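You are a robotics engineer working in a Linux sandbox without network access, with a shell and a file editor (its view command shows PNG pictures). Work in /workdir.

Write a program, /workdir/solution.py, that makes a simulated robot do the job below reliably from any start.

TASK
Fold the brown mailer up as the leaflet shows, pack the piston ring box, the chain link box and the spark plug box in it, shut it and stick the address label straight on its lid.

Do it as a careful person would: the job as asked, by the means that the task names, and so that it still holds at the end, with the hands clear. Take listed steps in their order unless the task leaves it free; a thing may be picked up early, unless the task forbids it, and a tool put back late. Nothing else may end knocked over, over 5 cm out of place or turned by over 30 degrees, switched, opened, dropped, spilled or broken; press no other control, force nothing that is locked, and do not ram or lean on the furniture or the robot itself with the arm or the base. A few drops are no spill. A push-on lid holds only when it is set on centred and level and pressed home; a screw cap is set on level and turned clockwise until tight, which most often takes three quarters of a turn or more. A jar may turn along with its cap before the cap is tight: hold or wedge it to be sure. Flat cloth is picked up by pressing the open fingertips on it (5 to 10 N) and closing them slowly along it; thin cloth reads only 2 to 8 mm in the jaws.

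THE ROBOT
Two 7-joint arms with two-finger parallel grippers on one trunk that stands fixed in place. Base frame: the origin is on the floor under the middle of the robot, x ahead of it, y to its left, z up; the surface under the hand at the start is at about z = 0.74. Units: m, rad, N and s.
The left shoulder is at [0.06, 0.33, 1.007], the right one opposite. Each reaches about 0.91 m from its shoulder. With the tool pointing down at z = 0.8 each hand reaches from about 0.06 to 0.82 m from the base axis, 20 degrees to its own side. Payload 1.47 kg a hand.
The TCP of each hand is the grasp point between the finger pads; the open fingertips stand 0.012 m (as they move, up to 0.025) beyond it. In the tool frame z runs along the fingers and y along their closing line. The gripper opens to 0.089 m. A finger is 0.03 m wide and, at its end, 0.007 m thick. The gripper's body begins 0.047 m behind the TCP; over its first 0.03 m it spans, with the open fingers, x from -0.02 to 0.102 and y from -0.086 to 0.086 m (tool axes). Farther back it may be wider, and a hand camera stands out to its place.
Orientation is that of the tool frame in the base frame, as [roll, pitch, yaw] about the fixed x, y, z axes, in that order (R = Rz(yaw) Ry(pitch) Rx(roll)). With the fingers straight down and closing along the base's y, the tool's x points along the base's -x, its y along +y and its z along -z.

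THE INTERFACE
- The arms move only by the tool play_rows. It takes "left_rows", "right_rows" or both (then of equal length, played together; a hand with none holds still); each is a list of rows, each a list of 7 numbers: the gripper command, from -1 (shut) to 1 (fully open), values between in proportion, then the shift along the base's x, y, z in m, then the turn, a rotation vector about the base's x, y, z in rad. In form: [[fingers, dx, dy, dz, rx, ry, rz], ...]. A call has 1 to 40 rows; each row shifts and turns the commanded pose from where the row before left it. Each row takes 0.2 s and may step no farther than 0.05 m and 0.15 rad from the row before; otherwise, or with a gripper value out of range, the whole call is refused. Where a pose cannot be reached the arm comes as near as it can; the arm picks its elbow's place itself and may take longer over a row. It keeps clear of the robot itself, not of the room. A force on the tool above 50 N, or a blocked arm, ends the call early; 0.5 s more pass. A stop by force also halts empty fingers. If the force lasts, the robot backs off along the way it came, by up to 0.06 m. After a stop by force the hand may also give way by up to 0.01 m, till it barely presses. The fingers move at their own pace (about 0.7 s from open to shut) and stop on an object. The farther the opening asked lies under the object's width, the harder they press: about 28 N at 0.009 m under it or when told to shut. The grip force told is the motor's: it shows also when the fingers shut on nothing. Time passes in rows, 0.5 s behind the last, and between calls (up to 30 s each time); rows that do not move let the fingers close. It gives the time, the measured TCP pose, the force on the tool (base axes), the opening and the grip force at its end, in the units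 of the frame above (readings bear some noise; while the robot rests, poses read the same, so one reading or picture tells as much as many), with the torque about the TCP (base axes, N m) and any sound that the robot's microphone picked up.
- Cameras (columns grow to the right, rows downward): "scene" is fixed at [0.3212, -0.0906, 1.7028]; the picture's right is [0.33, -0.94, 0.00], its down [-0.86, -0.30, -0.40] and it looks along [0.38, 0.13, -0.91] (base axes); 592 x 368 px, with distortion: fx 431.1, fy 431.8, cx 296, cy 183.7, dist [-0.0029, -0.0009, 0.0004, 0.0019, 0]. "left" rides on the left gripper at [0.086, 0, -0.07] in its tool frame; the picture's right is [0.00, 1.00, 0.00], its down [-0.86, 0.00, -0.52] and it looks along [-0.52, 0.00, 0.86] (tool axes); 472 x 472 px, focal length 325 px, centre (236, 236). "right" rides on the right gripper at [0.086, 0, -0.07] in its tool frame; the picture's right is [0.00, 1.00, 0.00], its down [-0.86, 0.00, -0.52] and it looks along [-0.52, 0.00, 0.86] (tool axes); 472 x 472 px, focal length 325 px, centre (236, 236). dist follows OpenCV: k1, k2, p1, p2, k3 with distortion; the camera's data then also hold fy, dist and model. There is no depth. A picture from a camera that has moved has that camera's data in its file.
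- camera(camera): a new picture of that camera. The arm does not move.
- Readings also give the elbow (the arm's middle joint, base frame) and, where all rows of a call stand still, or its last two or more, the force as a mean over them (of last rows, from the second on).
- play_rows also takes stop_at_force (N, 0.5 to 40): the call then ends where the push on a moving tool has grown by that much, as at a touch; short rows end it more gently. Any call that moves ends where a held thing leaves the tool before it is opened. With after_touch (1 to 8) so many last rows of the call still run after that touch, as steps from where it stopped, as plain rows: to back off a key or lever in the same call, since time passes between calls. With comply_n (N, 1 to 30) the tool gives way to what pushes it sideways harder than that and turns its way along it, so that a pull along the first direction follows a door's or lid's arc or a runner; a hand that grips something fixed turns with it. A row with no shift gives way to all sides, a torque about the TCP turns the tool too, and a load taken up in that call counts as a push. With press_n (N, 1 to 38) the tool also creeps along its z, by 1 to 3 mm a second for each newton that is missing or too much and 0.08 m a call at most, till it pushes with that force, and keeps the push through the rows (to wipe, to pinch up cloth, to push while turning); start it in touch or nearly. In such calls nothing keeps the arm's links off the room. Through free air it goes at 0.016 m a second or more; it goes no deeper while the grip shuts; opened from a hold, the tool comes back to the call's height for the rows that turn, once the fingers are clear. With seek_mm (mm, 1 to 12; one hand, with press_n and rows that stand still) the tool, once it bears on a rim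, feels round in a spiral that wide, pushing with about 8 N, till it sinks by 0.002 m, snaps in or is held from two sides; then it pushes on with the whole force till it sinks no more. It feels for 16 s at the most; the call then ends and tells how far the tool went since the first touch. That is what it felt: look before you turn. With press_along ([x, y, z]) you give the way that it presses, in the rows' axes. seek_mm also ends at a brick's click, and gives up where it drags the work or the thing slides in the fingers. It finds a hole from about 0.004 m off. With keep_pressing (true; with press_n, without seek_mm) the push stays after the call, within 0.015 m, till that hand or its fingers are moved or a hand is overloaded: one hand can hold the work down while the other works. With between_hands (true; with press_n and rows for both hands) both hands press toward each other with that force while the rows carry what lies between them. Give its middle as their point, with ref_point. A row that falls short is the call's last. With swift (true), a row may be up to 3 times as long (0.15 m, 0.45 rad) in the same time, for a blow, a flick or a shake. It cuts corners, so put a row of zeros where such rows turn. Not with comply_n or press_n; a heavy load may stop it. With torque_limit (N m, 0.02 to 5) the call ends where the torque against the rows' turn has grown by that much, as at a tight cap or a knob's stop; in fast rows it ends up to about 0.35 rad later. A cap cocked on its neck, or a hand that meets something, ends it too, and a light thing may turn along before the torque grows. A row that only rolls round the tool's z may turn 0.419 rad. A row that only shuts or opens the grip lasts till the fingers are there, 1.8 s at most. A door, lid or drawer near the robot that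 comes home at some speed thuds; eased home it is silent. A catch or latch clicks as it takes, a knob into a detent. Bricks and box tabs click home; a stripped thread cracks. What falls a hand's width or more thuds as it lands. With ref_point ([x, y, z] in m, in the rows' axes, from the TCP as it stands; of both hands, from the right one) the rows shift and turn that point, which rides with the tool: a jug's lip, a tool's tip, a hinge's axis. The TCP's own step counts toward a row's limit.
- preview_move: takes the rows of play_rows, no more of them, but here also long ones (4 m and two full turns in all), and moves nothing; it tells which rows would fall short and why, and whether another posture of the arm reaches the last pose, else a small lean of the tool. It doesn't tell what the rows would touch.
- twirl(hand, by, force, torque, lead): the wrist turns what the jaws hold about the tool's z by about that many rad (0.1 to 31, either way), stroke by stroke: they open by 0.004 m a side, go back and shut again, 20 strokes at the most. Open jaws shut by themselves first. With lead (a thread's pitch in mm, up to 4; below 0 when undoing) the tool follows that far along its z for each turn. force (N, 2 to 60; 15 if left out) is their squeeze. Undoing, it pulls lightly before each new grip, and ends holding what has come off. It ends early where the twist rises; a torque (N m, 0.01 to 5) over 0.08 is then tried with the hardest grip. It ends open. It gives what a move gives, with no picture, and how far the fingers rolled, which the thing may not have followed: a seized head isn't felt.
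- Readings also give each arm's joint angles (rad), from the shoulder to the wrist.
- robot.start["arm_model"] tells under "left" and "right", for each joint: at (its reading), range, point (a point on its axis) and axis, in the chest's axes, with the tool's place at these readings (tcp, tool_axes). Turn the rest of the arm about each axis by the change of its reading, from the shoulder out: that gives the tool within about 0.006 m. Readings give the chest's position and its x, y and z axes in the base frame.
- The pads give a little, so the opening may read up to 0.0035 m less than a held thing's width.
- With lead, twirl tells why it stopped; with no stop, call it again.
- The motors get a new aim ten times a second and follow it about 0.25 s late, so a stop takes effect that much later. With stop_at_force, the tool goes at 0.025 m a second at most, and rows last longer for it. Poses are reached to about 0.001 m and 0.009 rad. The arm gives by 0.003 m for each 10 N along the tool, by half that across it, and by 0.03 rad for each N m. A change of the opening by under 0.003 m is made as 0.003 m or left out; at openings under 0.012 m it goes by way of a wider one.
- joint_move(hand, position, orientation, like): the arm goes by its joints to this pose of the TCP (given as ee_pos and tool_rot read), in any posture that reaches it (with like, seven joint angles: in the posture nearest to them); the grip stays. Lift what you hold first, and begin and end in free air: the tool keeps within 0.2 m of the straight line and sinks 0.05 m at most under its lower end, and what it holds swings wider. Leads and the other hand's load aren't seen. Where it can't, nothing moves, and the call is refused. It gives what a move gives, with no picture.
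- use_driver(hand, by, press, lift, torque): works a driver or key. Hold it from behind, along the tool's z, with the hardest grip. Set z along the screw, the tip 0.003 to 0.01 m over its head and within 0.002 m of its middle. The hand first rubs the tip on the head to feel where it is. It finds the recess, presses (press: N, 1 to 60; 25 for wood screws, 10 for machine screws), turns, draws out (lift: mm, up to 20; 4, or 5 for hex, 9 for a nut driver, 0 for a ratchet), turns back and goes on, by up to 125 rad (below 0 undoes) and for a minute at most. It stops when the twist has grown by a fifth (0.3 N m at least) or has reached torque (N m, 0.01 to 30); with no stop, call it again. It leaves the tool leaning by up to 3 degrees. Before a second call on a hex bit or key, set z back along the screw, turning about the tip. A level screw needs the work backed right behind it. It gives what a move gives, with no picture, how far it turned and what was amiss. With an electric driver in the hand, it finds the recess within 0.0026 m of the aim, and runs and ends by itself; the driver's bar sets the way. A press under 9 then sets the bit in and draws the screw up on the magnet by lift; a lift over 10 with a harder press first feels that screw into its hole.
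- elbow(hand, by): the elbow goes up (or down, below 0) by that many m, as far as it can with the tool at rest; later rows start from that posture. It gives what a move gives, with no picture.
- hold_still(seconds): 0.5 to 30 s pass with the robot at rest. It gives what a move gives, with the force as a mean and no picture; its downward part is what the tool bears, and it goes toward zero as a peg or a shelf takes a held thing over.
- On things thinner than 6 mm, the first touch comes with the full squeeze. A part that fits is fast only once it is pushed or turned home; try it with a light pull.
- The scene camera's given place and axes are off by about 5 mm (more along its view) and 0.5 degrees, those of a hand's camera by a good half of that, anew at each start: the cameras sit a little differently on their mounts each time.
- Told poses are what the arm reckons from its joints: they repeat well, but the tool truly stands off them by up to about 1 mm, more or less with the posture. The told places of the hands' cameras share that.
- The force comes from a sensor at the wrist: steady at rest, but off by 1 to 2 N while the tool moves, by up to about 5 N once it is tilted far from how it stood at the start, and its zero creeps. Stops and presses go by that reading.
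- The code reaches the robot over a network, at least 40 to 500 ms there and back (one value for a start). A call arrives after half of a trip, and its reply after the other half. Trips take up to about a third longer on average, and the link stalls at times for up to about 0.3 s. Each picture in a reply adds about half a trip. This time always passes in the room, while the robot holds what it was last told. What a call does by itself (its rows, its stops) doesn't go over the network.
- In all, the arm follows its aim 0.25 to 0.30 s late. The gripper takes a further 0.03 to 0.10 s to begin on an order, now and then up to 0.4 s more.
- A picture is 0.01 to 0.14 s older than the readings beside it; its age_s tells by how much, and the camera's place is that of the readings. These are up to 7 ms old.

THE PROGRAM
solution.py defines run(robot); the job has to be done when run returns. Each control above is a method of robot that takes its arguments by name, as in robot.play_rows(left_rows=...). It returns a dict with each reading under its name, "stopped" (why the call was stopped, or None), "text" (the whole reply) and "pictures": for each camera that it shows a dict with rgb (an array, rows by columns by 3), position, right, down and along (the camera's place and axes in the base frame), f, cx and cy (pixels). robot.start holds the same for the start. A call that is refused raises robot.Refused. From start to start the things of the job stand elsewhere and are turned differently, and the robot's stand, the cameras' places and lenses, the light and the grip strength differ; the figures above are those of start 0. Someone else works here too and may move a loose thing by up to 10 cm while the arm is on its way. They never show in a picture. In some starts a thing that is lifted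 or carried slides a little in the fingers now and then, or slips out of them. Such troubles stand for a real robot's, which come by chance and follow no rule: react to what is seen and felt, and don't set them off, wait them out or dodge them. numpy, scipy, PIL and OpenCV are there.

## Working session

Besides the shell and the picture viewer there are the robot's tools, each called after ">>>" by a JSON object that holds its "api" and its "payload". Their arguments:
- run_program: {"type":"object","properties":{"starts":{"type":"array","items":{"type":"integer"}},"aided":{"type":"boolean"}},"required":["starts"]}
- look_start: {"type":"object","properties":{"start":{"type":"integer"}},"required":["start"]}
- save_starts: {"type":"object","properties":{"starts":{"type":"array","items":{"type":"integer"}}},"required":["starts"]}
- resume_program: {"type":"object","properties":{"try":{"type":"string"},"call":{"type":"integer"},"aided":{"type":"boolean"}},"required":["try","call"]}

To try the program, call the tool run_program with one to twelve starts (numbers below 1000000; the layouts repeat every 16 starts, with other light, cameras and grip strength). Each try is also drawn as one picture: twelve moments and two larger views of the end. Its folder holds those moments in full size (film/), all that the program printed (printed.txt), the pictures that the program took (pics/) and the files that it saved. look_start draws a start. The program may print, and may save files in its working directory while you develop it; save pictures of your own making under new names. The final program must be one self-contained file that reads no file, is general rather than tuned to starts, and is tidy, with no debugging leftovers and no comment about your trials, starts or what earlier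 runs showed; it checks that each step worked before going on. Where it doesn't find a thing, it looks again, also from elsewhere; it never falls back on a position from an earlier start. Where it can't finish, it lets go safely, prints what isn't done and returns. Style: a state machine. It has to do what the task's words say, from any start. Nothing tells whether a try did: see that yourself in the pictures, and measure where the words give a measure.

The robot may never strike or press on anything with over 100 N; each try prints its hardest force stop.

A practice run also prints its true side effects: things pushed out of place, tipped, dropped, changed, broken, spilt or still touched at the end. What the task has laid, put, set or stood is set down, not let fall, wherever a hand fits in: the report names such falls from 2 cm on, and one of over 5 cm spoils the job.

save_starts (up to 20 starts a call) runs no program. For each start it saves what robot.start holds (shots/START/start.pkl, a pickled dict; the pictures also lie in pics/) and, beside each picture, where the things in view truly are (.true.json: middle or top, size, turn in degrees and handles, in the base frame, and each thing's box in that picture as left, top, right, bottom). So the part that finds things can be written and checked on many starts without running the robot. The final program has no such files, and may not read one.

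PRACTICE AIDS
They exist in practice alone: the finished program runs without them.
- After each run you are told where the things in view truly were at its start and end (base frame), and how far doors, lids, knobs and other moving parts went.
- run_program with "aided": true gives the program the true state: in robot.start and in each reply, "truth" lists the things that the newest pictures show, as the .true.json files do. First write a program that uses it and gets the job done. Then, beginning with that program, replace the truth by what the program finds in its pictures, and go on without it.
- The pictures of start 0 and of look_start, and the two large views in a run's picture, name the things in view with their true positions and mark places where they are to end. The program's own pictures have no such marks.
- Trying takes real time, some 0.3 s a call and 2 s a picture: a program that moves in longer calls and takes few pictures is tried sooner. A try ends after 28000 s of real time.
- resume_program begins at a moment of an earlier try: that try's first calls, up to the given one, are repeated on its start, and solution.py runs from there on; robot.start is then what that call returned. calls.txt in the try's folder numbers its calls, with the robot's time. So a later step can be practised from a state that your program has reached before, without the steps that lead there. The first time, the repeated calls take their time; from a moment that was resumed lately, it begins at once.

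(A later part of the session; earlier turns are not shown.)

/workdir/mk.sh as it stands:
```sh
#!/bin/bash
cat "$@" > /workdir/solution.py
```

```bash
cd /workdir && cat > src/a_head.py <<'E'
"""Folds the mailer, packs the three boxes, shuts it and sticks the address label on its lid.

Lengths are in mm and angles in degrees. The world frame lies on the table top under the robot's middle:
x to the robot's right, y ahead, z up. A place is (x, y, turn). A hand's pose is
(x, y, z of the shut fingertips, lean of the wrist toward x, toward y, bearing of the hand's camera).
"""
import re

import cv2
import numpy as np
from scipy import ndimage
from scipy.optimize import least_squares
from scipy.sparse import csr_matrix
from scipy.sparse.csgraph import dijkstra
from scipy.spatial.transform import Rotation

LEFT, RIGHT = -1, 1
SIDES = (LEFT, RIGHT)
NAME = {LEFT: 'left', RIGHT: 'right'}
UP = np.array([0.0, 0.0, 1.0])
BASE_TO_WORLD = np.array([[0.0, -1, 0], [1, 0, 0], [0, 0, 1]])
TABLE_HEIGHT = 740.0


class Trouble(Exception):
    """A step did not go as it should."""


def require(condition, complaint):
    if not condition:
        raise Trouble(complaint)


def sin(angle):
    return np.sin(np.radians(angle))


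def cos(angle):
    return np.cos(np.radians(angle))


def norm(vector):
    return np.linalg.norm(vector, axis=-1)


def wrap(angle, period=360):
    return (angle + period / 2) % period - period / 2


def turned(*vector):
    """The matrix of a rotation vector."""
    return cv2.Rodrigues(np.radians(np.array(vector, float)))[0]


def to_world(place, points):
    """Points (x, y) or (x, y, z) of a thing at this place, in the world frame."""
    points = np.array(points, float)
    points[..., :2] = points[..., :2] @ turned(0, 0, place[2])[:2, :2].T + place[:2]
    return points


def to_local(place, points):
    points = np.array(points, float)
    points[..., :2] = (points[..., :2] - place[:2]) @ turned(0, 0, place[2])[:2, :2]
    return points


def from_base(position):
    return BASE_TO_WORLD @ np.array(position) * 1000 - TABLE_HEIGHT * UP

E
cat > src/b_model.py <<'E'

# Shapes: every thing is a list of convex solids, each given by its corners.

CARD = 3.0
BOXES = {'piston ring box': ('red', (56, 56, 16)), 'chain link box': ('blue', (50, 32, 16)),
         'spark plug box': ('yellow', (78, 20, 20))}
LABEL_SIZE = (90, 70)
FEEDER_HEIGHT = 75.0


def both_halves(outline):
    return outline + [(-x, y) for x, y in reversed(outline)]


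def rectangle(x0, x1, y0, y1):
    return [(x0, y0), (x1, y0), (x1, y1), (x0, y1)]


def prism(outline, low, high):
    return np.array([(x, y, z) for z in (low, high) for x, y in outline], float)


def mailer_panels():
    """name: (the panel it hangs on, a point on its crease, the way from the crease outward, its outlines)."""
    tuck = [(74.5, 221.6)] + [(54.5 + 20 * cos(a), 257 + 20 * sin(a)) for a in (0, 30, 60, 90)]
    panels = {
        'base': (None, None, None, [rectangle(-91, 91, -54, 54)]),
        'front': ('base', (0, -54), (0, -1), [rectangle(-87.5, 87.5, -115, -54)]),
        'back': ('base', (0, 54), (0, 1), [rectangle(-87.5, 87.5, 54, 117.2)]),
        'lid': ('back', (0, 117.2), (0, 1), [rectangle(-79.5, 79.5, 117.2, 221.6)]),
        'tuck': ('lid', (0, 221.6), (0, 1), [both_halves(tuck)]),
    }
    right_half = {
        'front ear': ('front', 87.5, [[(87.5, -56.5), (132.5, -56.5), (136, -60), (136, -98), (111.5, -112),
                                       (87.5, -113)]]),
        'back ear': ('back', 87.5, [[(87.5, 57), (132.5, 57), (136, 60.5), (136, 98), (111.5, 112), (87.5, 114)]]),
        'wing': ('lid', 79.5, [[(79.5, 120), (90, 122), (105, 131), (120, 146), (132.5, 164), (132.5, 195),
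                                (79.5, 214.5)]]),
        'outer': ('base', 91, [rectangle(91, 154, -55.5, 55.5)]),
        'rim': ('outer', 154, [rectangle(154, 160.7, -53, 53)]),
        'inner': ('rim', 160.7, [[(160.7, -51.5), (220, -48.5), (220, 48.5), (160.7, 51.5)],
                                 rectangle(220, 223, 19, 38), rectangle(220, 223, -38, -19)]),
    }
    for side in SIDES:
        for name, (parent, x, outlines) in right_half.items():
            panels[name, side] = ((parent, side) if parent in right_half else parent, (side * x, 0), (side, 0),
                                  [[(side * px, py) for px, py in outline] for outline in outlines])
    return {name: (*rest, [prism(outline, 0, CARD) for outline in outlines])
            for name, (*rest, outlines) in panels.items()}


PANELS = mailer_panels()


def mailer_shape(folds):
    """The mailer with its creases at these angles; those left out lie flat."""
    moves, solids = {}, []
    for name, (parent, crease, outward, flat) in PANELS.items():
        turn, shift = moves.get(parent, (np.eye(3), np.zeros(3)))
        if folds.get(name):
            fold, crease = turned(outward[1] * folds[name], -outward[0] * folds[name], 0), np.r_[crease, CARD / 2]
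            turn, shift = turn @ fold, shift + turn @ (crease - fold @ crease)
        moves[name] = turn, shift
        solids += [solid @ turn.T + shift for solid in flat]
    return solids


def block(size, foot=0.0):
    return [prism(rectangle(-size[0] / 2, size[0] / 2, -size[1] / 2, size[1] / 2), foot, foot + size[2])]


def placed(shape, place):
    corners = to_world(place, np.vstack(shape))
    return np.split(corners, np.cumsum([len(solid) for solid in shape])[:-1])

E
cat > src/d_motion.py <<'E'

# Motion

TIP = 24.5
WIDE_OPEN = 88.9
FINGERS_DOWN = np.diag([1.0, -1, -1])
SHOULDER = {side: np.array([side * 330.0, 60]) for side in SIDES}
REACH = 715.0


def tool_axes(pose):
    return turned(-pose[4], pose[3], 0) @ turned(0, 0, pose[5]) @ FINGERS_DOWN


def pose_of(tip, axes, near):
    """The pose with these tool axes; of its bearings the one next to near."""
    wrist = -axes[:, 2]
    flat = max(norm(wrist[:2]), 1e-9)
    lean = np.degrees(np.arctan2(flat, wrist[2])) * wrist[:2] / flat
    camera = turned(-lean[1], lean[0], 0).T @ axes[:, 0]
    return np.r_[tip, lean, near + wrap(np.degrees(np.arctan2(camera[1], camera[0])) - near)]


def mirrored(side, *poses):
    """Poses written for the right hand, as the hand of this side takes them."""
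    return [np.array(pose, float) * [side, 1, 1, side, 1, side] + [0, 0, 0, 0, 0, 90 - 90 * side] for pose in poses]


def drawn_back(gap):
    """How far the fingertips stand behind the shut ones at this opening."""
    return np.sqrt(55 ** 2 - 8.2 ** 2) - np.sqrt(55 ** 2 - (max(gap, 1.6) / 2 - 9) ** 2)


def grip_command(gap):
    return float(np.clip(2 * gap / WIDE_OPEN - 1, -1, 1))


class Arms:
    """Both arms, commanded by poses in a work frame that lies at some place on the table."""

    def __init__(self, robot):
        self.robot, self.reply = robot, robot.start
        self.frame, self.table = np.zeros(3), 0.0
        self.pose, self.commanded, self.gap, self.heard = {}, {}, {}, ''
        for hand in SIDES:
            self.sync(hand)
            self.gap[hand] = min(self.opening(hand), WIDE_OPEN)

    def reading(self, hand, name):
        return np.array(self.reply[f'{NAME[hand]}_{name}'])

    def opening(self, hand):
        return float(self.reading(hand, 'finger_gap')) * 1000

    def force(self, hand):
        return turned(0, 0, -self.frame[2]) @ BASE_TO_WORLD @ self.reading(hand, 'ft_force')

    def tool(self, hand):
        """The measured grasp point and tool axes in the base frame."""
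        return self.reading(hand, 'ee_pos'), Rotation.from_euler('xyz', self.reading(hand, 'tool_rot')).as_matrix()

    def measured(self, hand):
        point, axes = self.tool(hand)
        tip = from_base(point + axes[:, 2] * TIP / 1000) - self.table * UP
        near = self.heading(hand, tip) - hand * np.degrees(self.reading(hand, 'joint angles')[6]) - self.frame[2]
        if hand in self.pose:
            near = self.pose[hand][5]
        return pose_of(to_local(self.frame, tip), turned(0, 0, -self.frame[2]) @ BASE_TO_WORLD @ axes, near)

    @staticmethod
    def heading(hand, point):
        away = point[:2] - SHOULDER[hand]
        return 90 - np.degrees(np.arctan2(away[0], away[1]))

    def sync(self, hand):
        self.pose[hand], self.commanded[hand] = self.measured(hand), self.tool(hand)

    def work_at(self, place):
        """Moves the work frame; the hands stay where they are."""
        place = np.array(place, float)
        for pose in self.pose.values():
            pose[:3] = to_local(place, to_world(self.frame, pose[:3]))
            pose[3:5] = to_world((0, 0, self.frame[2] - place[2]), pose[3:5])
            pose[5] += self.frame[2] - place[2]
        self.frame = place

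    def in_base(self, pose):
        axes = BASE_TO_WORLD.T @ turned(0, 0, self.frame[2]) @ tool_axes(pose)
        tip = BASE_TO_WORLD.T @ (to_world(self.frame, pose[:3]) + (TABLE_HEIGHT + self.table) * UP)
        return (tip - axes[:, 2] * TIP) / 1000, axes

    def call(self, control, **arguments):
        try:
            self.reply = getattr(self.robot, control)(**arguments)
        except self.robot.Refused as refusal:
            raise Trouble(f'{control} was refused: {refusal}')
        self.heard += ' '.join(re.findall(r'heard.*', self.reply['text']))
        return self.reply.get('stopped') or ''

    def rows(self, hand, steps):
        """Rows through these (pose, gap) steps, and the command that they end on."""
        (point, axes), rows = self.commanded[hand], []
        for pose, gap in steps:
            goal, goal_axes = self.in_base(pose)
            shift = np.round(goal - point, 4)
            turn = np.round(Rotation.from_matrix(goal_axes @ axes.T).as_rotvec(), 3)
            point, axes = point + shift, Rotation.from_rotvec(turn).as_matrix() @ axes
            rows.append([grip_command(gap), *shift.tolist(), *turn.tolist()])
        return rows, (point, axes)

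    def steps(self, paths, step, swing, gaps):
        """Cuts the paths, which have equally many poses, into equally many steps of one row each."""
        steps, last = {hand: [] for hand in paths}, {hand: np.r_[self.pose[hand], self.gap[hand]] for hand in paths}
        for index, poses in enumerate(zip(*paths.values())):
            ways = {hand: np.r_[pose, gaps[index] if gaps else self.gap[hand]] - last[hand]
                    for hand, pose in zip(paths, poses)}
            count = int(np.ceil(max(max(norm(way[:3]) / step, (norm(way[3:5]) + abs(way[5])) / swing, 0.1)
                                    for way in ways.values())))
            for hand, way in ways.items():
                states = last[hand] + np.outer(np.arange(1, count + 1) / count, way)
                steps[hand] += [(state[:6], state[6]) for state in states]
                last[hand] = states[-1]
        return steps

    def play(self, paths, step=30, swing=7.5, still=0, gap=None, gaps=None, **options):
        """Moves one or both hands through poses, by at most step and swing a row.

        gap is an opening to take at once, gaps the openings to reach at the poses. Tells whether a touch that
        was asked for ended the move.
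        """
        if gap is not None:
            self.gap.update(dict.fromkeys(paths, gap))
        steps = {hand: way + way[-1:] * still for hand, way in self.steps(paths, step, swing, gaps).items()}
        restarts = 0
        while any(steps.values()):
            rows = {hand: self.rows(hand, way[:40]) for hand, way in steps.items()}
            stopped = self.call('play_rows', **{f'{NAME[hand]}_rows': rows[hand][0] for hand in rows}, **options)
            done = 40
            if 'held thing' in stopped and restarts < 4:
                restarts, done = restarts + 1, int(re.search(r'row (\d+)', stopped).group(1)) - 1
                self.take_up_again([hand for hand in SIDES if hand not in steps])
            elif stopped or 'out of reach' in self.reply['text']:
                for hand in steps if 'as was asked' in stopped else SIDES:
                    self.sync(hand)
                require('as was asked' in stopped, f'a move was cut short ({stopped or "out of reach"})')
                return True
            else:
                for hand, way in steps.items():
                    self.commanded[hand], (self.pose[hand], self.gap[hand]) = rows[hand][1], way[:40][-1]
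                    self.pose[hand] = self.pose[hand].copy()
            steps = {hand: way[done:] for hand, way in steps.items()}
        return False

    def take_up_again(self, idle):
        """A stop drops the commands of both hands: an idle hand that was pressing gets its own back."""
        for hand in SIDES:
            wanted = self.pose[hand]
            self.sync(hand)
            if hand in idle and norm(wanted[:3] - self.pose[hand][:3]) > 2:
                way = [((self.pose[hand] + wanted) / 2, self.gap[hand])] + [(wanted, self.gap[hand])] * 2
                rows, self.commanded[hand] = self.rows(hand, way)
                self.call('play_rows', **{f'{NAME[hand]}_rows': rows})
                self.pose[hand] = wanted

    def go(self, hand, *poses, **options):
        return self.play({hand: poses}, **options)

    def by(self, hand, *shift, **options):
        return self.go(hand, self.pose[hand] + np.r_[shift, np.zeros(6 - len(shift))], **options)

    def grip(self, hand, gap):
        """Opens or shuts the jaws and tells the opening that they come to."""
        self.by(hand, gap=gap, still=4)
        return self.opening(hand)

    def wait(self, seconds):
        self.call('hold_still', seconds=seconds)

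    def track(self, hand, *poses, step=8, most=25):
        """Goes through poses against a load, and makes up for what the arm gives."""
        lag = self.pose[hand][:3] - self.measured(hand)[:3]
        for pose in poses:
            self.go(hand, np.r_[pose[:3] + lag, pose[3:]], step=step)
            lag += pose[:3] - self.measured(hand)[:3]
            lag *= min(1, most / max(norm(lag), 1e-6))

    def straighten(self, hand):
        """Brings the arm back to its plain posture if its joints have wound up; for free air only."""
        pose = self.pose[hand]
        heading = self.heading(hand, to_world(self.frame, pose[:3]))
        like = np.radians([hand * (heading - 90), 17, 0, 103, 0, 57, hand * (heading - pose[5] - self.frame[2])])
        if abs(self.reading(hand, 'joint angles') - like)[[0, 2, 4, 6]].max() > 0.5:
            point, axes = self.in_base(pose)
            self.call('joint_move', hand=NAME[hand], position=point.tolist(), like=like.tolist(),
                      orientation=Rotation.from_matrix(axes).as_euler('xyz').tolist())
            self.sync(hand)

    def give(self, hand, point):
        """The arm's compliance (mm/N) with its fingertips at this point."""
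        out = np.r_[np.array(point[:2]) - to_local(self.frame, SHOULDER[hand]), 0]
        out /= norm(out)
        axes = np.array([out, np.cross(UP, out), UP])
        return axes.T @ np.array([[0.55, 0, 0.33], [0, 0.65, 0], [0.33, 0, 0.5]]) @ axes

E
cat > src/t_gather.py <<'E'

import pickle
def tplace(t): return np.r_[from_base(t['centre'])[:2],t['yaw']+90]
def run(robot):
    a=Arms(robot); T={}; P=[]
    def pic(c):
        r=robot.camera(camera=c)
        for t in r.get('truth') or []: T[t['name']]=t
        P.append((c,r['pictures'][c],dict(T)))
    print({h:np.round(a.pose[h]) for h in SIDES})
    a.play({h:mirrored(h,[600,260,330,0,0,270]) for h in SIDES},step=45,gap=0)
    pic('scene')
    for h in SIDES: a.straighten(h); print(np.round(a.reading(h,'joint angles'),1),a.reply['t'])
    c=to_world(tplace(T['brown mailer']),(0,50))
    for h in SIDES:
        for az,lean in((270,0),(90,25),(0,0)):
            q=mirrored(h,[0,0,270,-lean*cos(az),-lean*sin(az),az])[0]; A=tool_axes(q); cam=q[:3]+A@[86,0,-94.5]; d=A@[-0.4,0,0.92]
            q[:2]=c-(cam-d*cam[2]/d[2])[:2]
            try: a.go(h,q,step=45,still=1)
            except Trouble as e: print(e)
            pic(NAME[h])
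        if h==LEFT:
            for n in BOXES:
                p=tplace(T[n])
                try: a.go(h,[p[0],min(p[1],730),110,0,0,150],step=45,still=1,gap=70)
                except Trouble as e: print(e)
                pic('left')
            a.by(h,0,0,200)
        else:
            p=tplace(T['address label']); a.go(h,[p[0]+30,p[1]-30,200,0,0,0],still=1); pic('right')
        a.go(h,*mirrored(h,[450,350,330,0,0,0]),step=45)
    print(a.reply['t'])
    pickle.dump(P,open('pics.pkl','wb'))
E
./mk.sh src/a_head.py src/b_model.py src/d_motion.py src/t_gather.py; python3 -c "import solution"
```

```text
(no output)
```

>>> {"api": "run_program", "payload": {"starts": [0,1,2,3,6,7,8,10], "aided": true}}

```text
start 0: the program crashed; ended at 36 s after 18 calls; force stops 0; side effects: none; picture: runs/083_start0/film.png
truly, at the start (base frame, m): brown mailer middle [0.573, 0.088, 0.741], turned -115.0 degrees; piston ring box middle [0.814, 0.246, 0.748], turned -128.0 degrees; brown mailer inside top [0.576, 0.086, 0.743], turned -115.0 degrees; chain link box middle [0.562, 0.331, 0.748], turned 168.0 degrees; spark plug box middle [0.79, 0.338, 0.75], turned 3.0 degrees; address label middle [0.71, -0.266, 0.815], turned -100.0 degrees; new cylinder barrel middle [0.54, 0.478, 0.778], turned -90.0 degrees; new cylinder head middle [0.667, 0.478, 0.766], turned -90.0 degrees; brown mailer left front ear middle [0.543, 0.224, 0.741], turned to -0.0 degrees (shut 90.0, open 0.0); new camshaft middle [0.53, 0.626, 0.768], turned -90.0 degrees; brown mailer right inner wall middle [0.492, -0.086, 0.741], turned to 0.0 degrees (shut 90.0, open 0.0); brown mailer left inner wall middle [0.653, 0.261, 0.741], turned to 0.0 degrees (shut 90.0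, open 0.0); brown mailer right wall top middle [0.506, -0.055, 0.741], turned to 0.0 degrees (shut 90.0, open 0.0); brown mailer left wall top middle [0.639, 0.23, 0.741], turned to 0.0 degrees (shut 90.0, open 0.0); brown mailer right outer wall middle [0.521, -0.024, 0.741], turned to -0.0 degrees (shut 90.0, open 0.0); brown mailer left outer wall middle [0.624, 0.199, 0.741], turned to -0.0 degrees (shut 90.0, open 0.0)
truly, at the end (base frame, m): brown mailer middle [0.573, 0.088, 0.741], turned -115.0 degrees; piston ring box middle [0.814, 0.246, 0.748], turned -128.0 degrees; brown mailer inside top [0.576, 0.086, 0.743], turned -115.0 degrees; chain link box middle [0.562, 0.331, 0.748], turned 168.0 degrees; spark plug box middle [0.79, 0.338, 0.75], turned 3.0 degrees; address label middle [0.71, -0.266, 0.815], turned -100.0 degrees; new cylinder head middle [0.667, 0.478, 0.766], turned -90.0 degrees; brown mailer left inner wall middle [0.653, 0.261, 0.741], turned to 0.0 degrees (shut 90.0, open 0.0); finned cam cover middle [0.785, 0.482, 0.752], turned -90.0 degrees; brown mailer left wall top middle [0.639, 0.23, 0.741], turned to 0.0 degrees (shut 90.0, open 0.0); brown mailer left outer wall middle [0.624, 0.199, 0.741], turned to -0.0 degrees (shut 90.0, open 0.0); new cylinder barrel middle [0.54, 0.478, 0.778], turned -90.0 degrees; brown mailer left back ear middle [0.696, 0.153, 0.741], turned to 0.0 degrees (shut 90.0, open 0.0); brown mailer left front ear middle [0.543, 0.224, 0.741], turned to -0.0 degrees (shut 90.0, open 0.0); top end leaflet middle [0.994, 0.495, 0.873], turned -90.0 degrees; brown mailer left lid wing middle [0.77, 0.11, 0.741], turned to 0.0 degrees (shut 90.0, open 0.0)
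truly, parts that move: brown mailer left front ear turns from 90 (shut) to 0 (open) degrees: -0 at the start, -0 to -0 on the way, -0 at the end; brown mailer right inner wall turns from 90 (shut) to 0 (open) degrees: 0 at the start, 0 to 0 on the way, 0 at the end; brown mailer left inner wall turns from 90 (shut) to 0 (open) degrees: 0 at the start, 0 to 0 on the way, 0 at the end; brown mailer right wall top turns from 90 (shut) to 0 (open) degrees: 0 at the start, 0 to 0 on the way, 0 at the end; brown mailer left wall top turns from 90 (shut) to 0 (open) degrees: 0 at the start, 0 to 0 on the way, 0 at the end; brown mailer right outer wall turns from 90 (shut) to 0 (open) degrees: -0 at the start, -0 to -0 on the way, -0 at the end; brown mailer left outer wall turns from 90 (shut) to 0 (open) degrees: -0 at the start, -0 to -0 on the way, -0 at the end; brown mailer front wall turns from 90 (shut) to 0 (open) degrees: 0 at the start, 0 to 0 on the way, 0 at the end
{-1: array([-406.,  505.,  225.,    0.,   -0.,  270.]), 1: array([130., 445., 291.,   0.,  -0., 270.])}
[ 0.9 -1.3 -0.7  2.  -0.9  2.1 -3.1] 12.2
[ 0.9 -1.3 -0.7  2.  -0.9  2.1 -3.1] 13.2
Traceback (most recent call last):
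  File "solution.py", line 377, in run
    a.by(h,0,0,200)
    ~~~~^^^^^^^^^^^
  File "solution.py", line 314, in by
    return self.go(hand, self.pose[hand] + np.r_[shift, np.zeros(6 - len(shift))], **options)
           ~~~~~~~^^^^^^^^^^^^^^^^^^^^^^^^^^^^^^^^^^^^^^^^^^^^^^^^^^^^^^^^^^^^^^^^^^^^^^^^^^^
  File "solution.py", line 311, in go
    return self.play({hand: poses}, **options)
           ~~~~~~~~~^^^^^^^^^^^^^^^^^^^^^^^^^^
  File "solution.py", line 290, in play
    require('as was asked' in stopped, f'a move was cut short ({stopped or "out of reach"})')
    ~~~~~~~^^^^^^^^^^^^^^^^^^^^^^^^^^^^^^^^^^^^^^^^^^^^^^^^^^^^^^^^^^^^^^^^^^^^^^^^^^^^^^^^^^
  File "solution.py", line 31, in require
    raise Trouble(complaint)
<run_path>.Trouble: a move was cut short (out of reach)

start 1: the program ran to its end; ended at 61 s after 27 calls; force stops 0; side effects: none; picture: runs/083_start1/film.png
truly, at the start (base frame, m): brown mailer middle [0.454, -0.142, 0.741], turned -81.0 degrees; piston ring box middle [0.708, 0.054, 0.748], turned 110.0 degrees; brown mailer inside top [0.458, -0.141, 0.743], turned -81.0 degrees; chain link box middle [0.571, 0.142, 0.748], turned -66.0 degrees; spark plug box middle [0.624, 0.244, 0.75], turned -107.0 degrees; address label middle [0.594, -0.346, 0.815], turned -84.0 degrees; brown mailer front wall middle [0.37, -0.155, 0.741], turned to 0.0 degrees (shut 90.0, open 0.0); brown mailer right front ear middle [0.387, -0.264, 0.741], turned to -0.0 degrees (shut 90.0, open 0.0); brown mailer right outer wall middle [0.472, -0.263, 0.741], turned to -0.0 degrees (shut 90.0, open 0.0); brown mailer back wall middle [0.539, -0.129, 0.741], turned to -0.0 degrees (shut 90.0, open 0.0); brown mailer right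 wall top middle [0.478, -0.297, 0.741], turned to 0.0 degrees (shut 90.0, open 0.0); brown mailer right back ear middle [0.554, -0.239, 0.741], turned to 0.0 degrees (shut 90.0, open 0.0); brown mailer left front ear middle [0.354, -0.044, 0.741], turned to -0.0 degrees (shut 90.0, open 0.0); brown mailer left outer wall middle [0.435, -0.021, 0.741], turned to -0.0 degrees (shut 90.0, open 0.0); brown mailer right inner wall middle [0.483, -0.331, 0.741], turned to 0.0 degrees (shut 90.0, open 0.0); brown mailer left back ear middle [0.52, -0.019, 0.741], turned to 0.0 degrees (shut 90.0, open 0.0)
truly, at the end (base frame, m): brown mailer middle [0.454, -0.142, 0.741], turned -81.0 degrees; piston ring box middle [0.708, 0.054, 0.748], turned 110.0 degrees; brown mailer inside top [0.458, -0.141, 0.743], turned -81.0 degrees; chain link box middle [0.571, 0.142, 0.748], turned -66.0 degrees; spark plug box middle [0.624, 0.244, 0.75], turned -107.0 degrees; address label middle [0.594, -0.346, 0.815], turned -84.0 degrees; new cylinder barrel middle [0.44, 0.378, 0.778], turned -90.0 degrees; brown mailer right inner wall middle [0.483, -0.331, 0.741], turned to 0.0 degrees (shut 90.0, open 0.0); brown mailer right front ear middle [0.387, -0.264, 0.741], turned to -0.0 degrees (shut 90.0, open 0.0); new cylinder head middle [0.567, 0.378, 0.766], turned -90.0 degrees; brown mailer right wall top middle [0.478, -0.297, 0.741], turned to 0.0 degrees (shut 90.0, open 0.0); brown mailer right outer wall middle [0.472, -0.263, 0.741], turned to -0.0 degrees (shut 90.0, open 0.0); label feeder middle [0.642, -0.341, 0.777], turned -84.0 degrees
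truly, parts that move: brown mailer front wall turns from 90 (shut) to 0 (open) degrees: 0 at the start, 0 to 0 on the way, 0 at the end; brown mailer right front ear turns from 90 (shut) to 0 (open) degrees: -0 at the start, -0 to -0 on the way, -0 at the end; brown mailer right outer wall turns from 90 (shut) to 0 (open) degrees: -0 at the start, -0 to -0 on the way, -0 at the end; brown mailer back wall turns from 90 (shut) to 0 (open) degrees: -0 at the start, -0 to -0 on the way, -0 at the end; brown mailer right wall top turns from 90 (shut) to 0 (open) degrees: 0 at the start, 0 to 0 on the way, 0 at the end; brown mailer right back ear turns from 90 (shut) to 0 (open) degrees: 0 at the start, 0 to 0 on the way, 0 at the end; brown mailer left front ear turns from 90 (shut) to 0 (open) degrees: -0 at the start, -0 to -0 on the way, -0 at the end; brown mailer left outer wall turns from 90 (shut) to 0 (open) degrees: -0 at the start, -0 to -0 on the way, -0 at the end
{-1: array([-140.,  442.,  293.,   -0.,   -0.,  -90.]), 1: array([176., 427., 240.,   0.,   0., 270.])}
[ 0.9 -1.3 -0.7  2.  -0.9  2.1 -3.1] 5.9
[ 0.9 -1.3 -0.8  2.  -0.9  2.1 -3.1] 7.2
60.8

start 2: the program ran to its end; ended at 49 s after 27 calls; force stops 0; side effects: none; picture: runs/083_start2/film.png
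truly, at the start (base frame, m): brown mailer middle [0.335, -0.14, 0.741], turned -88.0 degrees; piston ring box middle [0.631, -0.004, 0.748], turned 128.0 degrees; brown mailer inside top [0.339, -0.14, 0.743], turned -88.0 degrees; chain link box middle [0.602, 0.131, 0.748], turned 57.0 degrees; spark plug box middle [0.347, 0.248, 0.75], turned 26.0 degrees; address label middle [0.588, -0.335, 0.815], turned -90.0 degrees; brown mailer right back ear middle [0.422, -0.249, 0.741], turned to 0.0 degrees (shut 90.0, open 0.0); brown mailer back wall middle [0.42, -0.138, 0.741], turned to -0.0 degrees (shut 90.0, open 0.0); brown mailer right outer wall middle [0.338, -0.263, 0.741], turned to -0.0 degrees (shut 90.0, open 0.0); brown mailer right lid wing middle [0.507, -0.238, 0.741], turned to 0.0 degrees (shut 90.0, open 0.0); brown mailer lid middle [0.504, -0.135, 0.741], turned to -0.0 degrees (shut 90.0, open 0.0); brown mailer right wall top middle [0.339, -0.297, 0.741], turned to 0.0 degrees (shut 90.0, open 0.0); brown mailer left inner wall middle [0.329, 0.051, 0.741], turned to 0.0 degrees (shut 90.0, open 0.0); brown mailer right inner wall middle [0.34, -0.332, 0.741], turned to 0.0 degrees (shut 90.0, open 0.0); new cylinder barrel middle [0.34, 0.378, 0.778], turned -90.0 degrees; brown mailer left wall top middle [0.33, 0.017, 0.741], turned to 0.0 degrees (shut 90.0, open 0.0)
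truly, at the end (base frame, m): brown mailer middle [0.335, -0.14, 0.741], turned -88.0 degrees; piston ring box middle [0.631, -0.004, 0.748], turned 128.0 degrees; brown mailer inside top [0.339, -0.14, 0.743], turned -88.0 degrees; chain link box middle [0.602, 0.131, 0.748], turned 57.0 degrees; spark plug box middle [0.347, 0.248, 0.75], turned 26.0 degrees; address label middle [0.588, -0.335, 0.815], turned -90.0 degrees; new cylinder barrel middle [0.34, 0.378, 0.778], turned -90.0 degrees; new camshaft middle [0.33, 0.526, 0.768], turned -90.0 degrees; new cylinder head middle [0.467, 0.378, 0.766], turned -90.0 degrees; brown mailer right inner wall middle [0.34, -0.332, 0.741], turned to 0.0 degrees (shut 90.0, open 0.0); dowel block middle [0.33, 0.607, 0.749], turned -90.0 degrees; brown mailer right wall top middle [0.339, -0.297, 0.741], turned to 0.0 degrees (shut 90.0, open 0.0); brown mailer right outer wall middle [0.338, -0.263, 0.741], turned to -0.0 degrees (shut 90.0, open 0.0); brown mailer right back ear middle [0.422, -0.249, 0.741], turned to 0.0 degrees (shut 90.0, open 0.0); brown mailer right front ear middle [0.254, -0.254, 0.741], turned to -0.0 degrees (shut 90.0, open 0.0); finned cam cover middle [0.585, 0.383, 0.752], turned -90.0 degrees
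truly, parts that move: brown mailer right back ear turns from 90 (shut) to 0 (open) degrees: 0 at the start, 0 to 0 on the way, 0 at the end; brown mailer back wall turns from 90 (shut) to 0 (open) degrees: -0 at the start, -0 to -0 on the way, -0 at the end; brown mailer right outer wall turns from 90 (shut) to 0 (open) degrees: -0 at the start, -0 to -0 on the way, -0 at the end; brown mailer right lid wing turns from 90 (shut) to 0 (open) degrees: 0 at the start, 0 to 0 on the way, 0 at the end; brown mailer lid turns from 90 (shut) to 0 (open) degrees: -0 at the start, -0 to -0 on the way, -0 at the end; brown mailer right wall top turns from 90 (shut) to 0 (open) degrees: 0 at the start, 0 to 0 on the way, 0 at the end; brown mailer left inner wall turns from 90 (shut) to 0 (open) degrees: 0 at the start, 0 to 0 on the way, 0 at the end; brown mailer right inner wall turns from 90 (shut) to 0 (open) degrees: 0 at the start, 0 to 0 on the way, 0 at the end
{-1: array([-160.,  434.,  280.,   -0.,   -0.,  -90.]), 1: array([205., 415., 288.,   0.,  -0., 270.])}
[ 0.9 -1.3 -0.7  2.  -0.9  2.1 -3.1] 4.0
[ 0.9 -1.3 -0.7  2.  -0.9  2.1 -3.1] 5.0
48.9

start 3: the program ran to its end; ended at 61 s after 27 calls; force stops 0; side effects: none; picture: runs/083_start3/film.png
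truly, at the start (base frame, m): brown mailer middle [0.561, -0.011, 0.741], turned 15.0 degrees; piston ring box middle [0.674, 0.319, 0.748], turned 99.0 degrees; brown mailer inside top [0.56, -0.007, 0.743], turned 15.0 degrees; chain link box middle [0.487, 0.364, 0.748], turned 101.0 degrees; spark plug box middle [0.594, 0.394, 0.75], turned 179.0 degrees; address label middle [0.636, -0.201, 0.815], turned -124.0 degrees; brown mailer left front ear middle [0.474, -0.121, 0.741], turned to -0.0 degrees (shut 90.0, open 0.0); brown mailer left outer wall middle [0.442, -0.042, 0.741], turned to -0.0 degrees (shut 90.0, open 0.0); brown mailer left wall top middle [0.409, -0.051, 0.741], turned to -0.0 degrees (shut 90.0, open 0.0); brown mailer left inner wall middle [0.375, -0.059, 0.741], turned to 0.0 degrees (shut 90.0, open 0.0); brown mailer front wall middle [0.582, -0.094, 0.741], turned to 0.0 degrees (shut 90.0, open 0.0); brown mailer left back ear middle [0.432, 0.042, 0.741], turned to 0.0 degrees (shut 90.0, open 0.0); new cylinder barrel middle [0.44, 0.528, 0.778], turned -90.0 degrees; brown mailer back wall middle [0.539, 0.072, 0.741], turned to -0.0 degrees (shut 90.0, open 0.0); brown mailer tuck flap middle [0.498, 0.23, 0.741], turned to -0.0 degrees (shut 90.0, open 0.0); label feeder middle [0.676, -0.228, 0.777], turned -124.0 degrees
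truly, at the end (base frame, m): brown mailer middle [0.561, -0.011, 0.741], turned 15.0 degrees; piston ring box middle [0.674, 0.319, 0.748], turned 99.0 degrees; brown mailer inside top [0.56, -0.007, 0.743], turned 15.0 degrees; chain link box middle [0.487, 0.364, 0.748], turned 101.0 degrees; spark plug box middle [0.594, 0.394, 0.75], turned 179.0 degrees; address label middle [0.636, -0.201, 0.815], turned -124.0 degrees; new cylinder barrel middle [0.44, 0.528, 0.778], turned -90.0 degrees; new cylinder head middle [0.567, 0.528, 0.766], turned -90.0 degrees; new camshaft middle [0.43, 0.676, 0.768], turned -90.0 degrees; friction plate middle [0.557, -0.602, 0.753], turned -68.0 degrees; brown mailer tuck flap middle [0.498, 0.23, 0.741], turned to -0.0 degrees (shut 90.0, open 0.0)
truly, parts that move: brown mailer left front ear turns from 90 (shut) to 0 (open) degrees: -0 at the start, -0 to -0 on the way, -0 at the end; brown mailer left outer wall turns from 90 (shut) to 0 (open) degrees: -0 at the start, -0 to -0 on the way, -0 at the end; brown mailer left wall top turns from 90 (shut) to 0 (open) degrees: -0 at the start, -0 to -0 on the way, -0 at the end; brown mailer left inner wall turns from 90 (shut) to 0 (open) degrees: 0 at the start, 0 to 0 on the way, 0 at the end; brown mailer front wall turns from 90 (shut) to 0 (open) degrees: 0 at the start, 0 to 0 on the way, 0 at the end; brown mailer left back ear turns from 90 (shut) to 0 (open) degrees: 0 at the start, 0 to 0 on the way, 0 at the end; brown mailer back wall turns from 90 (shut) to 0 (open) degrees: -0 at the start, -0 to -0 on the way, -0 at the end; brown mailer tuck flap turns from 90 (shut) to 0 (open) degrees: -0 at the start, -0 to -0 on the way, -0 at the end
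{-1: array([-344.,  408.,  293.,   -0.,    0.,  -90.]), 1: array([117., 448., 252.,   0.,   0., 270.])}
[ 0.9 -1.3 -0.7  2.  -0.9  2.1 -3.1] 5.9
[ 0.9 -1.3 -0.7  2.  -0.9  2.1 -3.1] 7.2
60.9

start 6: the program ran to its end; ended at 54 s after 27 calls; force stops 0; side effects: none; picture: runs/083_start6/film.png
truly, at the start (base frame, m): brown mailer middle [0.583, -0.064, 0.741], turned -56.0 degrees; piston ring box middle [0.78, 0.231, 0.748], turned 53.0 degrees; brown mailer inside top [0.586, -0.062, 0.743], turned -56.0 degrees; chain link box middle [0.65, 0.247, 0.748], turned 176.0 degrees; spark plug box middle [0.55, 0.238, 0.75], turned -31.0 degrees; address label middle [0.746, -0.373, 0.815], turned -63.0 degrees; brown mailer right front ear middle [0.575, -0.203, 0.741], turned to -0.0 degrees (shut 90.0, open 0.0); brown mailer front wall middle [0.512, -0.111, 0.741], turned to 0.0 degrees (shut 90.0, open 0.0); brown mailer right outer wall middle [0.651, -0.165, 0.741], turned to -0.0 degrees (shut 90.0, open 0.0); brown mailer right wall top middle [0.671, -0.194, 0.741], turned to 0.0 degrees (shut 90.0, open 0.0); brown mailer right inner wall middle [0.69, -0.223, 0.741], turned to 0.0 degrees (shut 90.0, open 0.0); brown mailer left inner wall middle [0.476, 0.095, 0.741], turned to 0.0 degrees (shut 90.0, open 0.0); brown mailer right back ear middle [0.715, -0.109, 0.741], turned to 0.0 degrees (shut 90.0, open 0.0); brown mailer left wall top middle [0.495, 0.067, 0.741], turned to 0.0 degrees (shut 90.0, open 0.0); brown mailer left front ear middle [0.451, -0.018, 0.741], turned to -0.0 degrees (shut 90.0, open 0.0); brown mailer back wall middle [0.654, -0.016, 0.741], turned to -0.0 degrees (shut 90.0, open 0.0)
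truly, at the end (base frame, m): brown mailer middle [0.583, -0.064, 0.741], turned -56.0 degrees; piston ring box middle [0.78, 0.231, 0.748], turned 53.0 degrees; brown mailer inside top [0.586, -0.062, 0.743], turned -56.0 degrees; chain link box middle [0.65, 0.247, 0.748], turned 176.0 degrees; spark plug box middle [0.55, 0.238, 0.75], turned -31.0 degrees; address label middle [0.746, -0.373, 0.815], turned -63.0 degrees; new cylinder barrel middle [0.54, 0.428, 0.778], turned -90.0 degrees; new camshaft middle [0.53, 0.576, 0.768], turned -90.0 degrees; dowel block middle [0.53, 0.657, 0.749], turned -90.0 degrees
truly, parts that move: brown mailer right front ear turns from 90 (shut) to 0 (open) degrees: -0 at the start, -0 to -0 on the way, -0 at the end; brown mailer front wall turns from 90 (shut) to 0 (open) degrees: 0 at the start, 0 to 0 on the way, 0 at the end; brown mailer right outer wall turns from 90 (shut) to 0 (open) degrees: -0 at the start, -0 to -0 on the way, -0 at the end; brown mailer right wall top turns from 90 (shut) to 0 (open) degrees: 0 at the start, 0 to 0 on the way, 0 at the end; brown mailer right inner wall turns from 90 (shut) to 0 (open) degrees: 0 at the start, 0 to 0 on the way, 0 at the end; brown mailer left inner wall turns from 90 (shut) to 0 (open) degrees: 0 at the start, 0 to 0 on the way, 0 at the end; brown mailer right back ear turns from 90 (shut) to 0 (open) degrees: 0 at the start, 0 to 0 on the way, 0 at the end; brown mailer left wall top turns from 90 (shut) to 0 (open) degrees: 0 at the start, 0 to 0 on the way, 0 at the end
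{-1: array([-218.,  445.,  247.,   -0.,   -0.,  -90.]), 1: array([201., 546., 217.,  -0.,  -0., 270.])}
[ 0.9 -1.3 -0.7  2.  -0.9  2.1 -3.1] 4.2
[ 0.9 -1.3 -0.8  2.  -0.9  2.1 -3.1] 8.8
a move was cut short (out of reach)
54.0

start 7: the program ran to its end; ended at 64 s after 28 calls; force stops 0; side effects: none; picture: runs/083_start7/film.png
truly, at the start (base frame, m): brown mailer middle [0.565, 0.049, 0.741], turned -79.0 degrees; piston ring box middle [0.747, 0.393, 0.748], turned 114.0 degrees; brown mailer inside top [0.569, 0.05, 0.743], turned -79.0 degrees; chain link box middle [0.714, 0.302, 0.748], turned -113.0 degrees; spark plug box middle [0.537, 0.347, 0.75], turned -12.0 degrees; address label middle [0.692, -0.225, 0.815], turned -80.0 degrees; new cylinder barrel middle [0.49, 0.578, 0.778], turned -90.0 degrees; brown mailer left inner wall middle [0.527, 0.237, 0.741], turned to 0.0 degrees (shut 90.0, open 0.0); brown mailer right front ear middle [0.505, -0.077, 0.741], turned to -0.0 degrees (shut 90.0, open 0.0); brown mailer left wall top middle [0.534, 0.203, 0.741], turned to 0.0 degrees (shut 90.0, open 0.0); brown mailer front wall middle [0.482, 0.032, 0.741], turned to 0.0 degrees (shut 90.0, open 0.0); new cylinder head middle [0.617, 0.578, 0.766], turned -90.0 degrees; brown mailer right outer wall middle [0.59, -0.071, 0.741], turned to -0.0 degrees (shut 90.0, open 0.0); brown mailer right wall top middle [0.596, -0.105, 0.741], turned to 0.0 degrees (shut 90.0, open 0.0); brown mailer right inner wall middle [0.603, -0.139, 0.741], turned to 0.0 degrees (shut 90.0, open 0.0); brown mailer left outer wall middle [0.541, 0.169, 0.741], turned to -0.0 degrees (shut 90.0, open 0.0)
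truly, at the end (base frame, m): brown mailer middle [0.565, 0.049, 0.741], turned -79.0 degrees; piston ring box middle [0.747, 0.393, 0.748], turned 114.0 degrees; brown mailer inside top [0.569, 0.05, 0.743], turned -79.0 degrees; chain link box middle [0.714, 0.302, 0.748], turned -113.0 degrees; spark plug box middle [0.537, 0.347, 0.75], turned -12.0 degrees; address label middle [0.692, -0.225, 0.815], turned -80.0 degrees; new cylinder barrel middle [0.49, 0.578, 0.778], turned -90.0 degrees; friction plate middle [0.607, -0.552, 0.753], turned -67.0 degrees; new cylinder head middle [0.617, 0.578, 0.766], turned -90.0 degrees; new camshaft middle [0.48, 0.726, 0.768], turned -90.0 degrees; brown mailer left inner wall middle [0.527, 0.237, 0.741], turned to 0.0 degrees (shut 90.0, open 0.0)
truly, parts that move: brown mailer left inner wall turns from 90 (shut) to 0 (open) degrees: 0 at the start, 0 to 0 on the way, 0 at the end; brown mailer right front ear turns from 90 (shut) to 0 (open) degrees: -0 at the start, -0 to -0 on the way, -0 at the end; brown mailer left wall top turns from 90 (shut) to 0 (open) degrees: 0 at the start, 0 to 0 on the way, 0 at the end; brown mailer front wall turns from 90 (shut) to 0 (open) degrees: 0 at the start, 0 to 0 on the way, 0 at the end; brown mailer right outer wall turns from 90 (shut) to 0 (open) degrees: -0 at the start, -0 to -0 on the way, -0 at the end; brown mailer right wall top turns from 90 (shut) to 0 (open) degrees: 0 at the start, 0 to 0 on the way, 0 at the end; brown mailer right inner wall turns from 90 (shut) to 0 (open) degrees: 0 at the start, 0 to 0 on the way, 0 at the end; brown mailer left outer wall turns from 90 (shut) to 0 (open) degrees: -0 at the start, -0 to -0 on the way, -0 at the end
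{-1: array([-389.,  486.,  230.,   -0.,    0.,  270.]), 1: array([ 86., 455., 273.,   0.,   0., 270.])}
[ 0.9 -1.3 -0.7  2.  -0.9  2.1 -3.1] 12.7
[ 0.9 -1.3 -0.7  2.  -0.9  2.1 -3.1] 13.8
a move was cut short (out of reach)
a move was cut short (out of reach)
63.9

start 8: the program ran to its end; ended at 57 s after 27 calls; force stops 0; side effects: none; picture: runs/083_start8/film.png
truly, at the start (base frame, m): brown mailer middle [0.614, 0.048, 0.741], turned -125.0 degrees; piston ring box middle [0.547, 0.376, 0.748], turned 129.0 degrees; brown mailer inside top [0.617, 0.045, 0.743], turned -125.0 degrees; chain link box middle [0.691, 0.371, 0.748], turned 46.0 degrees; spark plug box middle [0.498, 0.229, 0.75], turned -19.0 degrees; address label middle [0.713, -0.229, 0.815], turned -103.0 degrees; brown mailer right inner wall middle [0.504, -0.109, 0.741], turned to 0.0 degrees (shut 90.0, open 0.0); brown mailer right wall top middle [0.524, -0.081, 0.741], turned to 0.0 degrees (shut 90.0, open 0.0); brown mailer right outer wall middle [0.544, -0.053, 0.741], turned to -0.0 degrees (shut 90.0, open 0.0); brown mailer right front ear middle [0.481, 0.005, 0.741], turned to -0.0 degrees (shut 90.0, open 0.0); brown mailer right back ear middle [0.619, -0.092, 0.741], turned to 0.0 degrees (shut 90.0, open 0.0); brown mailer front wall middle [0.544, 0.097, 0.741], turned to 0.0 degrees (shut 90.0, open 0.0); brown mailer right lid wing middle [0.694, -0.134, 0.741], turned to 0.0 degrees (shut 90.0, open 0.0); brown mailer back wall middle [0.684, -0.001, 0.741], turned to -0.0 degrees (shut 90.0, open 0.0); new cylinder barrel middle [0.49, 0.528, 0.778], turned -90.0 degrees; label feeder middle [0.759, -0.24, 0.777], turned -103.0 degrees
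truly, at the end (base frame, m): brown mailer middle [0.614, 0.048, 0.741], turned -125.0 degrees; piston ring box middle [0.547, 0.376, 0.748], turned 129.0 degrees; brown mailer inside top [0.617, 0.045, 0.743], turned -125.0 degrees; chain link box middle [0.691, 0.371, 0.748], turned 46.0 degrees; spark plug box middle [0.498, 0.229, 0.75], turned -19.0 degrees; address label middle [0.713, -0.229, 0.815], turned -103.0 degrees; new cylinder barrel middle [0.49, 0.528, 0.778], turned -90.0 degrees; new camshaft middle [0.48, 0.676, 0.768], turned -90.0 degrees; new cylinder head middle [0.617, 0.528, 0.766], turned -90.0 degrees
truly, parts that move: brown mailer right inner wall turns from 90 (shut) to 0 (open) degrees: 0 at the start, 0 to 0 on the way, 0 at the end; brown mailer right wall top turns from 90 (shut) to 0 (open) degrees: 0 at the start, 0 to 0 on the way, 0 at the end; brown mailer right outer wall turns from 90 (shut) to 0 (open) degrees: -0 at the start, -0 to -0 on the way, -0 at the end; brown mailer right front ear turns from 90 (shut) to 0 (open) degrees: -0 at the start, -0 to -0 on the way, -0 at the end; brown mailer right back ear turns from 90 (shut) to 0 (open) degrees: 0 at the start, 0 to 0 on the way, 0 at the end; brown mailer front wall turns from 90 (shut) to 0 (open) degrees: 0 at the start, 0 to 0 on the way, 0 at the end; brown mailer right lid wing turns from 90 (shut) to 0 (open) degrees: 0 at the start, 0 to 0 on the way, 0 at the end; brown mailer back wall turns from 90 (shut) to 0 (open) degrees: -0 at the start, -0 to -0 on the way, -0 at the end
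{-1: array([-283.,  366.,  322.,   -0.,   -0.,  -90.]), 1: array([127., 446., 262.,  -0.,   0., 270.])}
[ 0.9 -1.3 -0.7  2.  -0.9  2.1 -3.1] 5.2
[ 0.9 -1.3 -0.7  2.  -0.9  2.1 -3.1] 7.1
a move was cut short (out of reach)
a move was cut short (out of reach)
56.4

start 10: the program crashed; ended at 28 s after 17 calls; force stops 0; side effects: none; picture: runs/083_start10/film.png
truly, at the start (base frame, m): brown mailer middle [0.562, -0.09, 0.741], turned -113.0 degrees; piston ring box middle [0.608, 0.224, 0.748], turned -38.0 degrees; brown mailer inside top [0.566, -0.092, 0.743], turned -113.0 degrees; chain link box middle [0.701, 0.303, 0.748], turned -83.0 degrees; spark plug box middle [0.772, 0.105, 0.75], turned -34.0 degrees; address label middle [0.534, -0.377, 0.815], turned -95.0 degrees; label feeder middle [0.582, -0.381, 0.777], turned -95.0 degrees; brown mailer right back ear middle [0.596, -0.225, 0.741], turned to 0.0 degrees (shut 90.0, open 0.0); brown mailer right wall top middle [0.5, -0.235, 0.741], turned to 0.0 degrees (shut 90.0, open 0.0); brown mailer right inner wall middle [0.487, -0.266, 0.741], turned to 0.0 degrees (shut 90.0, open 0.0); brown mailer right outer wall middle [0.514, -0.203, 0.741], turned to -0.0 degrees (shut 90.0, open 0.0); brown mailer right lid wing middle [0.678, -0.251, 0.741], turned to 0.0 degrees (shut 90.0, open 0.0); new cylinder barrel middle [0.49, 0.428, 0.778], turned -90.0 degrees; brown mailer back wall middle [0.641, -0.124, 0.741], turned to -0.0 degrees (shut 90.0, open 0.0); brown mailer right front ear middle [0.441, -0.16, 0.741], turned to -0.0 degrees (shut 90.0, open 0.0); brown mailer lid middle [0.718, -0.156, 0.741], turned to -0.0 degrees (shut 90.0, open 0.0)
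truly, at the end (base frame, m): brown mailer middle [0.562, -0.09, 0.741], turned -113.0 degrees; piston ring box middle [0.608, 0.224, 0.748], turned -38.0 degrees; brown mailer inside top [0.566, -0.092, 0.743], turned -113.0 degrees; chain link box middle [0.701, 0.303, 0.748], turned -83.0 degrees; spark plug box middle [0.772, 0.105, 0.75], turned -34.0 degrees; address label middle [0.534, -0.377, 0.815], turned -95.0 degrees; brown mailer left inner wall middle [0.637, 0.086, 0.741], turned to 0.0 degrees (shut 90.0, open 0.0); brown mailer left wall top middle [0.624, 0.055, 0.741], turned to 0.0 degrees (shut 90.0, open 0.0); brown mailer left back ear middle [0.683, -0.021, 0.741], turned to 0.0 degrees (shut 90.0, open 0.0); brown mailer left outer wall middle [0.61, 0.023, 0.741], turned to -0.0 degrees (shut 90.0, open 0.0); brown mailer left lid wing middle [0.758, -0.062, 0.741], turned to 0.0 degrees (shut 90.0, open 0.0); brown mailer left front ear middle [0.528, 0.045, 0.741], turned to -0.0 degrees (shut 90.0, open 0.0); mailer leaflet middle [0.965, -0.025, 0.873], turned -89.0 degrees; brown mailer back wall middle [0.641, -0.124, 0.741], turned to -0.0 degrees (shut 90.0, open 0.0); brown mailer lid middle [0.718, -0.156, 0.741], turned to -0.0 degrees (shut 90.0, open 0.0); brown mailer front wall middle [0.484, -0.057, 0.741], turned to 0.0 degrees (shut 90.0, open 0.0)
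truly, parts that move: brown mailer right back ear turns from 90 (shut) to 0 (open) degrees: 0 at the start, 0 to 0 on the way, 0 at the end; brown mailer right wall top turns from 90 (shut) to 0 (open) degrees: 0 at the start, 0 to 0 on the way, 0 at the end; brown mailer right inner wall turns from 90 (shut) to 0 (open) degrees: 0 at the start, 0 to 0 on the way, 0 at the end; brown mailer right outer wall turns from 90 (shut) to 0 (open) degrees: -0 at the start, -0 to -0 on the way, -0 at the end; brown mailer right lid wing turns from 90 (shut) to 0 (open) degrees: 0 at the start, 0 to 0 on the way, 0 at the end; brown mailer back wall turns from 90 (shut) to 0 (open) degrees: -0 at the start, -0 to -0 on the way, -0 at the end; brown mailer right front ear turns from 90 (shut) to 0 (open) degrees: -0 at the start, -0 to -0 on the way, -0 at the end; brown mailer lid turns from 90 (shut) to 0 (open) degrees: -0 at the start, -0 to -0 on the way, -0 at the end
{-1: array([-242.,  473.,  244.,    0.,   -0.,  -90.]), 1: array([277., 568., 230.,   0.,  -0., 270.])}
[ 0.9 -1.3 -0.7  2.  -0.9  2.1 -3.1] 4.8
[ 0.9 -1.3 -0.8  2.  -0.9  2.1 -3.1] 5.7
Traceback (most recent call last):
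  File "solution.py", line 377, in run
    a.by(h,0,0,200)
    ~~~~^^^^^^^^^^^
  File "solution.py", line 314, in by
    return self.go(hand, self.pose[hand] + np.r_[shift, np.zeros(6 - len(shift))], **options)
           ~~~~~~~^^^^^^^^^^^^^^^^^^^^^^^^^^^^^^^^^^^^^^^^^^^^^^^^^^^^^^^^^^^^^^^^^^^^^^^^^^^
  File "solution.py", line 311, in go
    return self.play({hand: poses}, **options)
           ~~~~~~~~~^^^^^^^^^^^^^^^^^^^^^^^^^^
  File "solution.py", line 290, in play
    require('as was asked' in stopped, f'a move was cut short ({stopped or "out of reach"})')
    ~~~~~~~^^^^^^^^^^^^^^^^^^^^^^^^^^^^^^^^^^^^^^^^^^^^^^^^^^^^^^^^^^^^^^^^^^^^^^^^^^^^^^^^^^
  File "solution.py", line 31, in require
    raise Trouble(complaint)
<run_path>.Trouble: a move was cut short (out of reach)
```

```bash
cd /workdir; ls -d runs/* | tail -8; ls runs/083*
```

```text
runs/083_start0
runs/083_start1
runs/083_start10
runs/083_start2
runs/083_start3
runs/083_start6
runs/083_start7
runs/083_start8
runs/083_start0:
calls.txt
film
film.png
pics
printed.txt
solution.py

runs/083_start1:
calls.txt
film
film.png
pics
pics.pkl
printed.txt
solution.py

runs/083_start10:
calls.txt
film
film.png
pics
printed.txt
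solution.py

runs/083_start2:
calls.txt
film
film.png
pics
pics.pkl
printed.txt
solution.py

runs/083_start3:
calls.txt
film
film.png
pics
pics.pkl
printed.txt
solution.py

runs/083_start6:
calls.txt
film
film.png
pics
pics.pkl
printed.txt
solution.py

runs/083_start7:
calls.txt
film
film.png
pics
pics.pkl
printed.txt
solution.py

runs/083_start8:
calls.txt
film
film.png
pics
pics.pkl
printed.txt
solution.py
```

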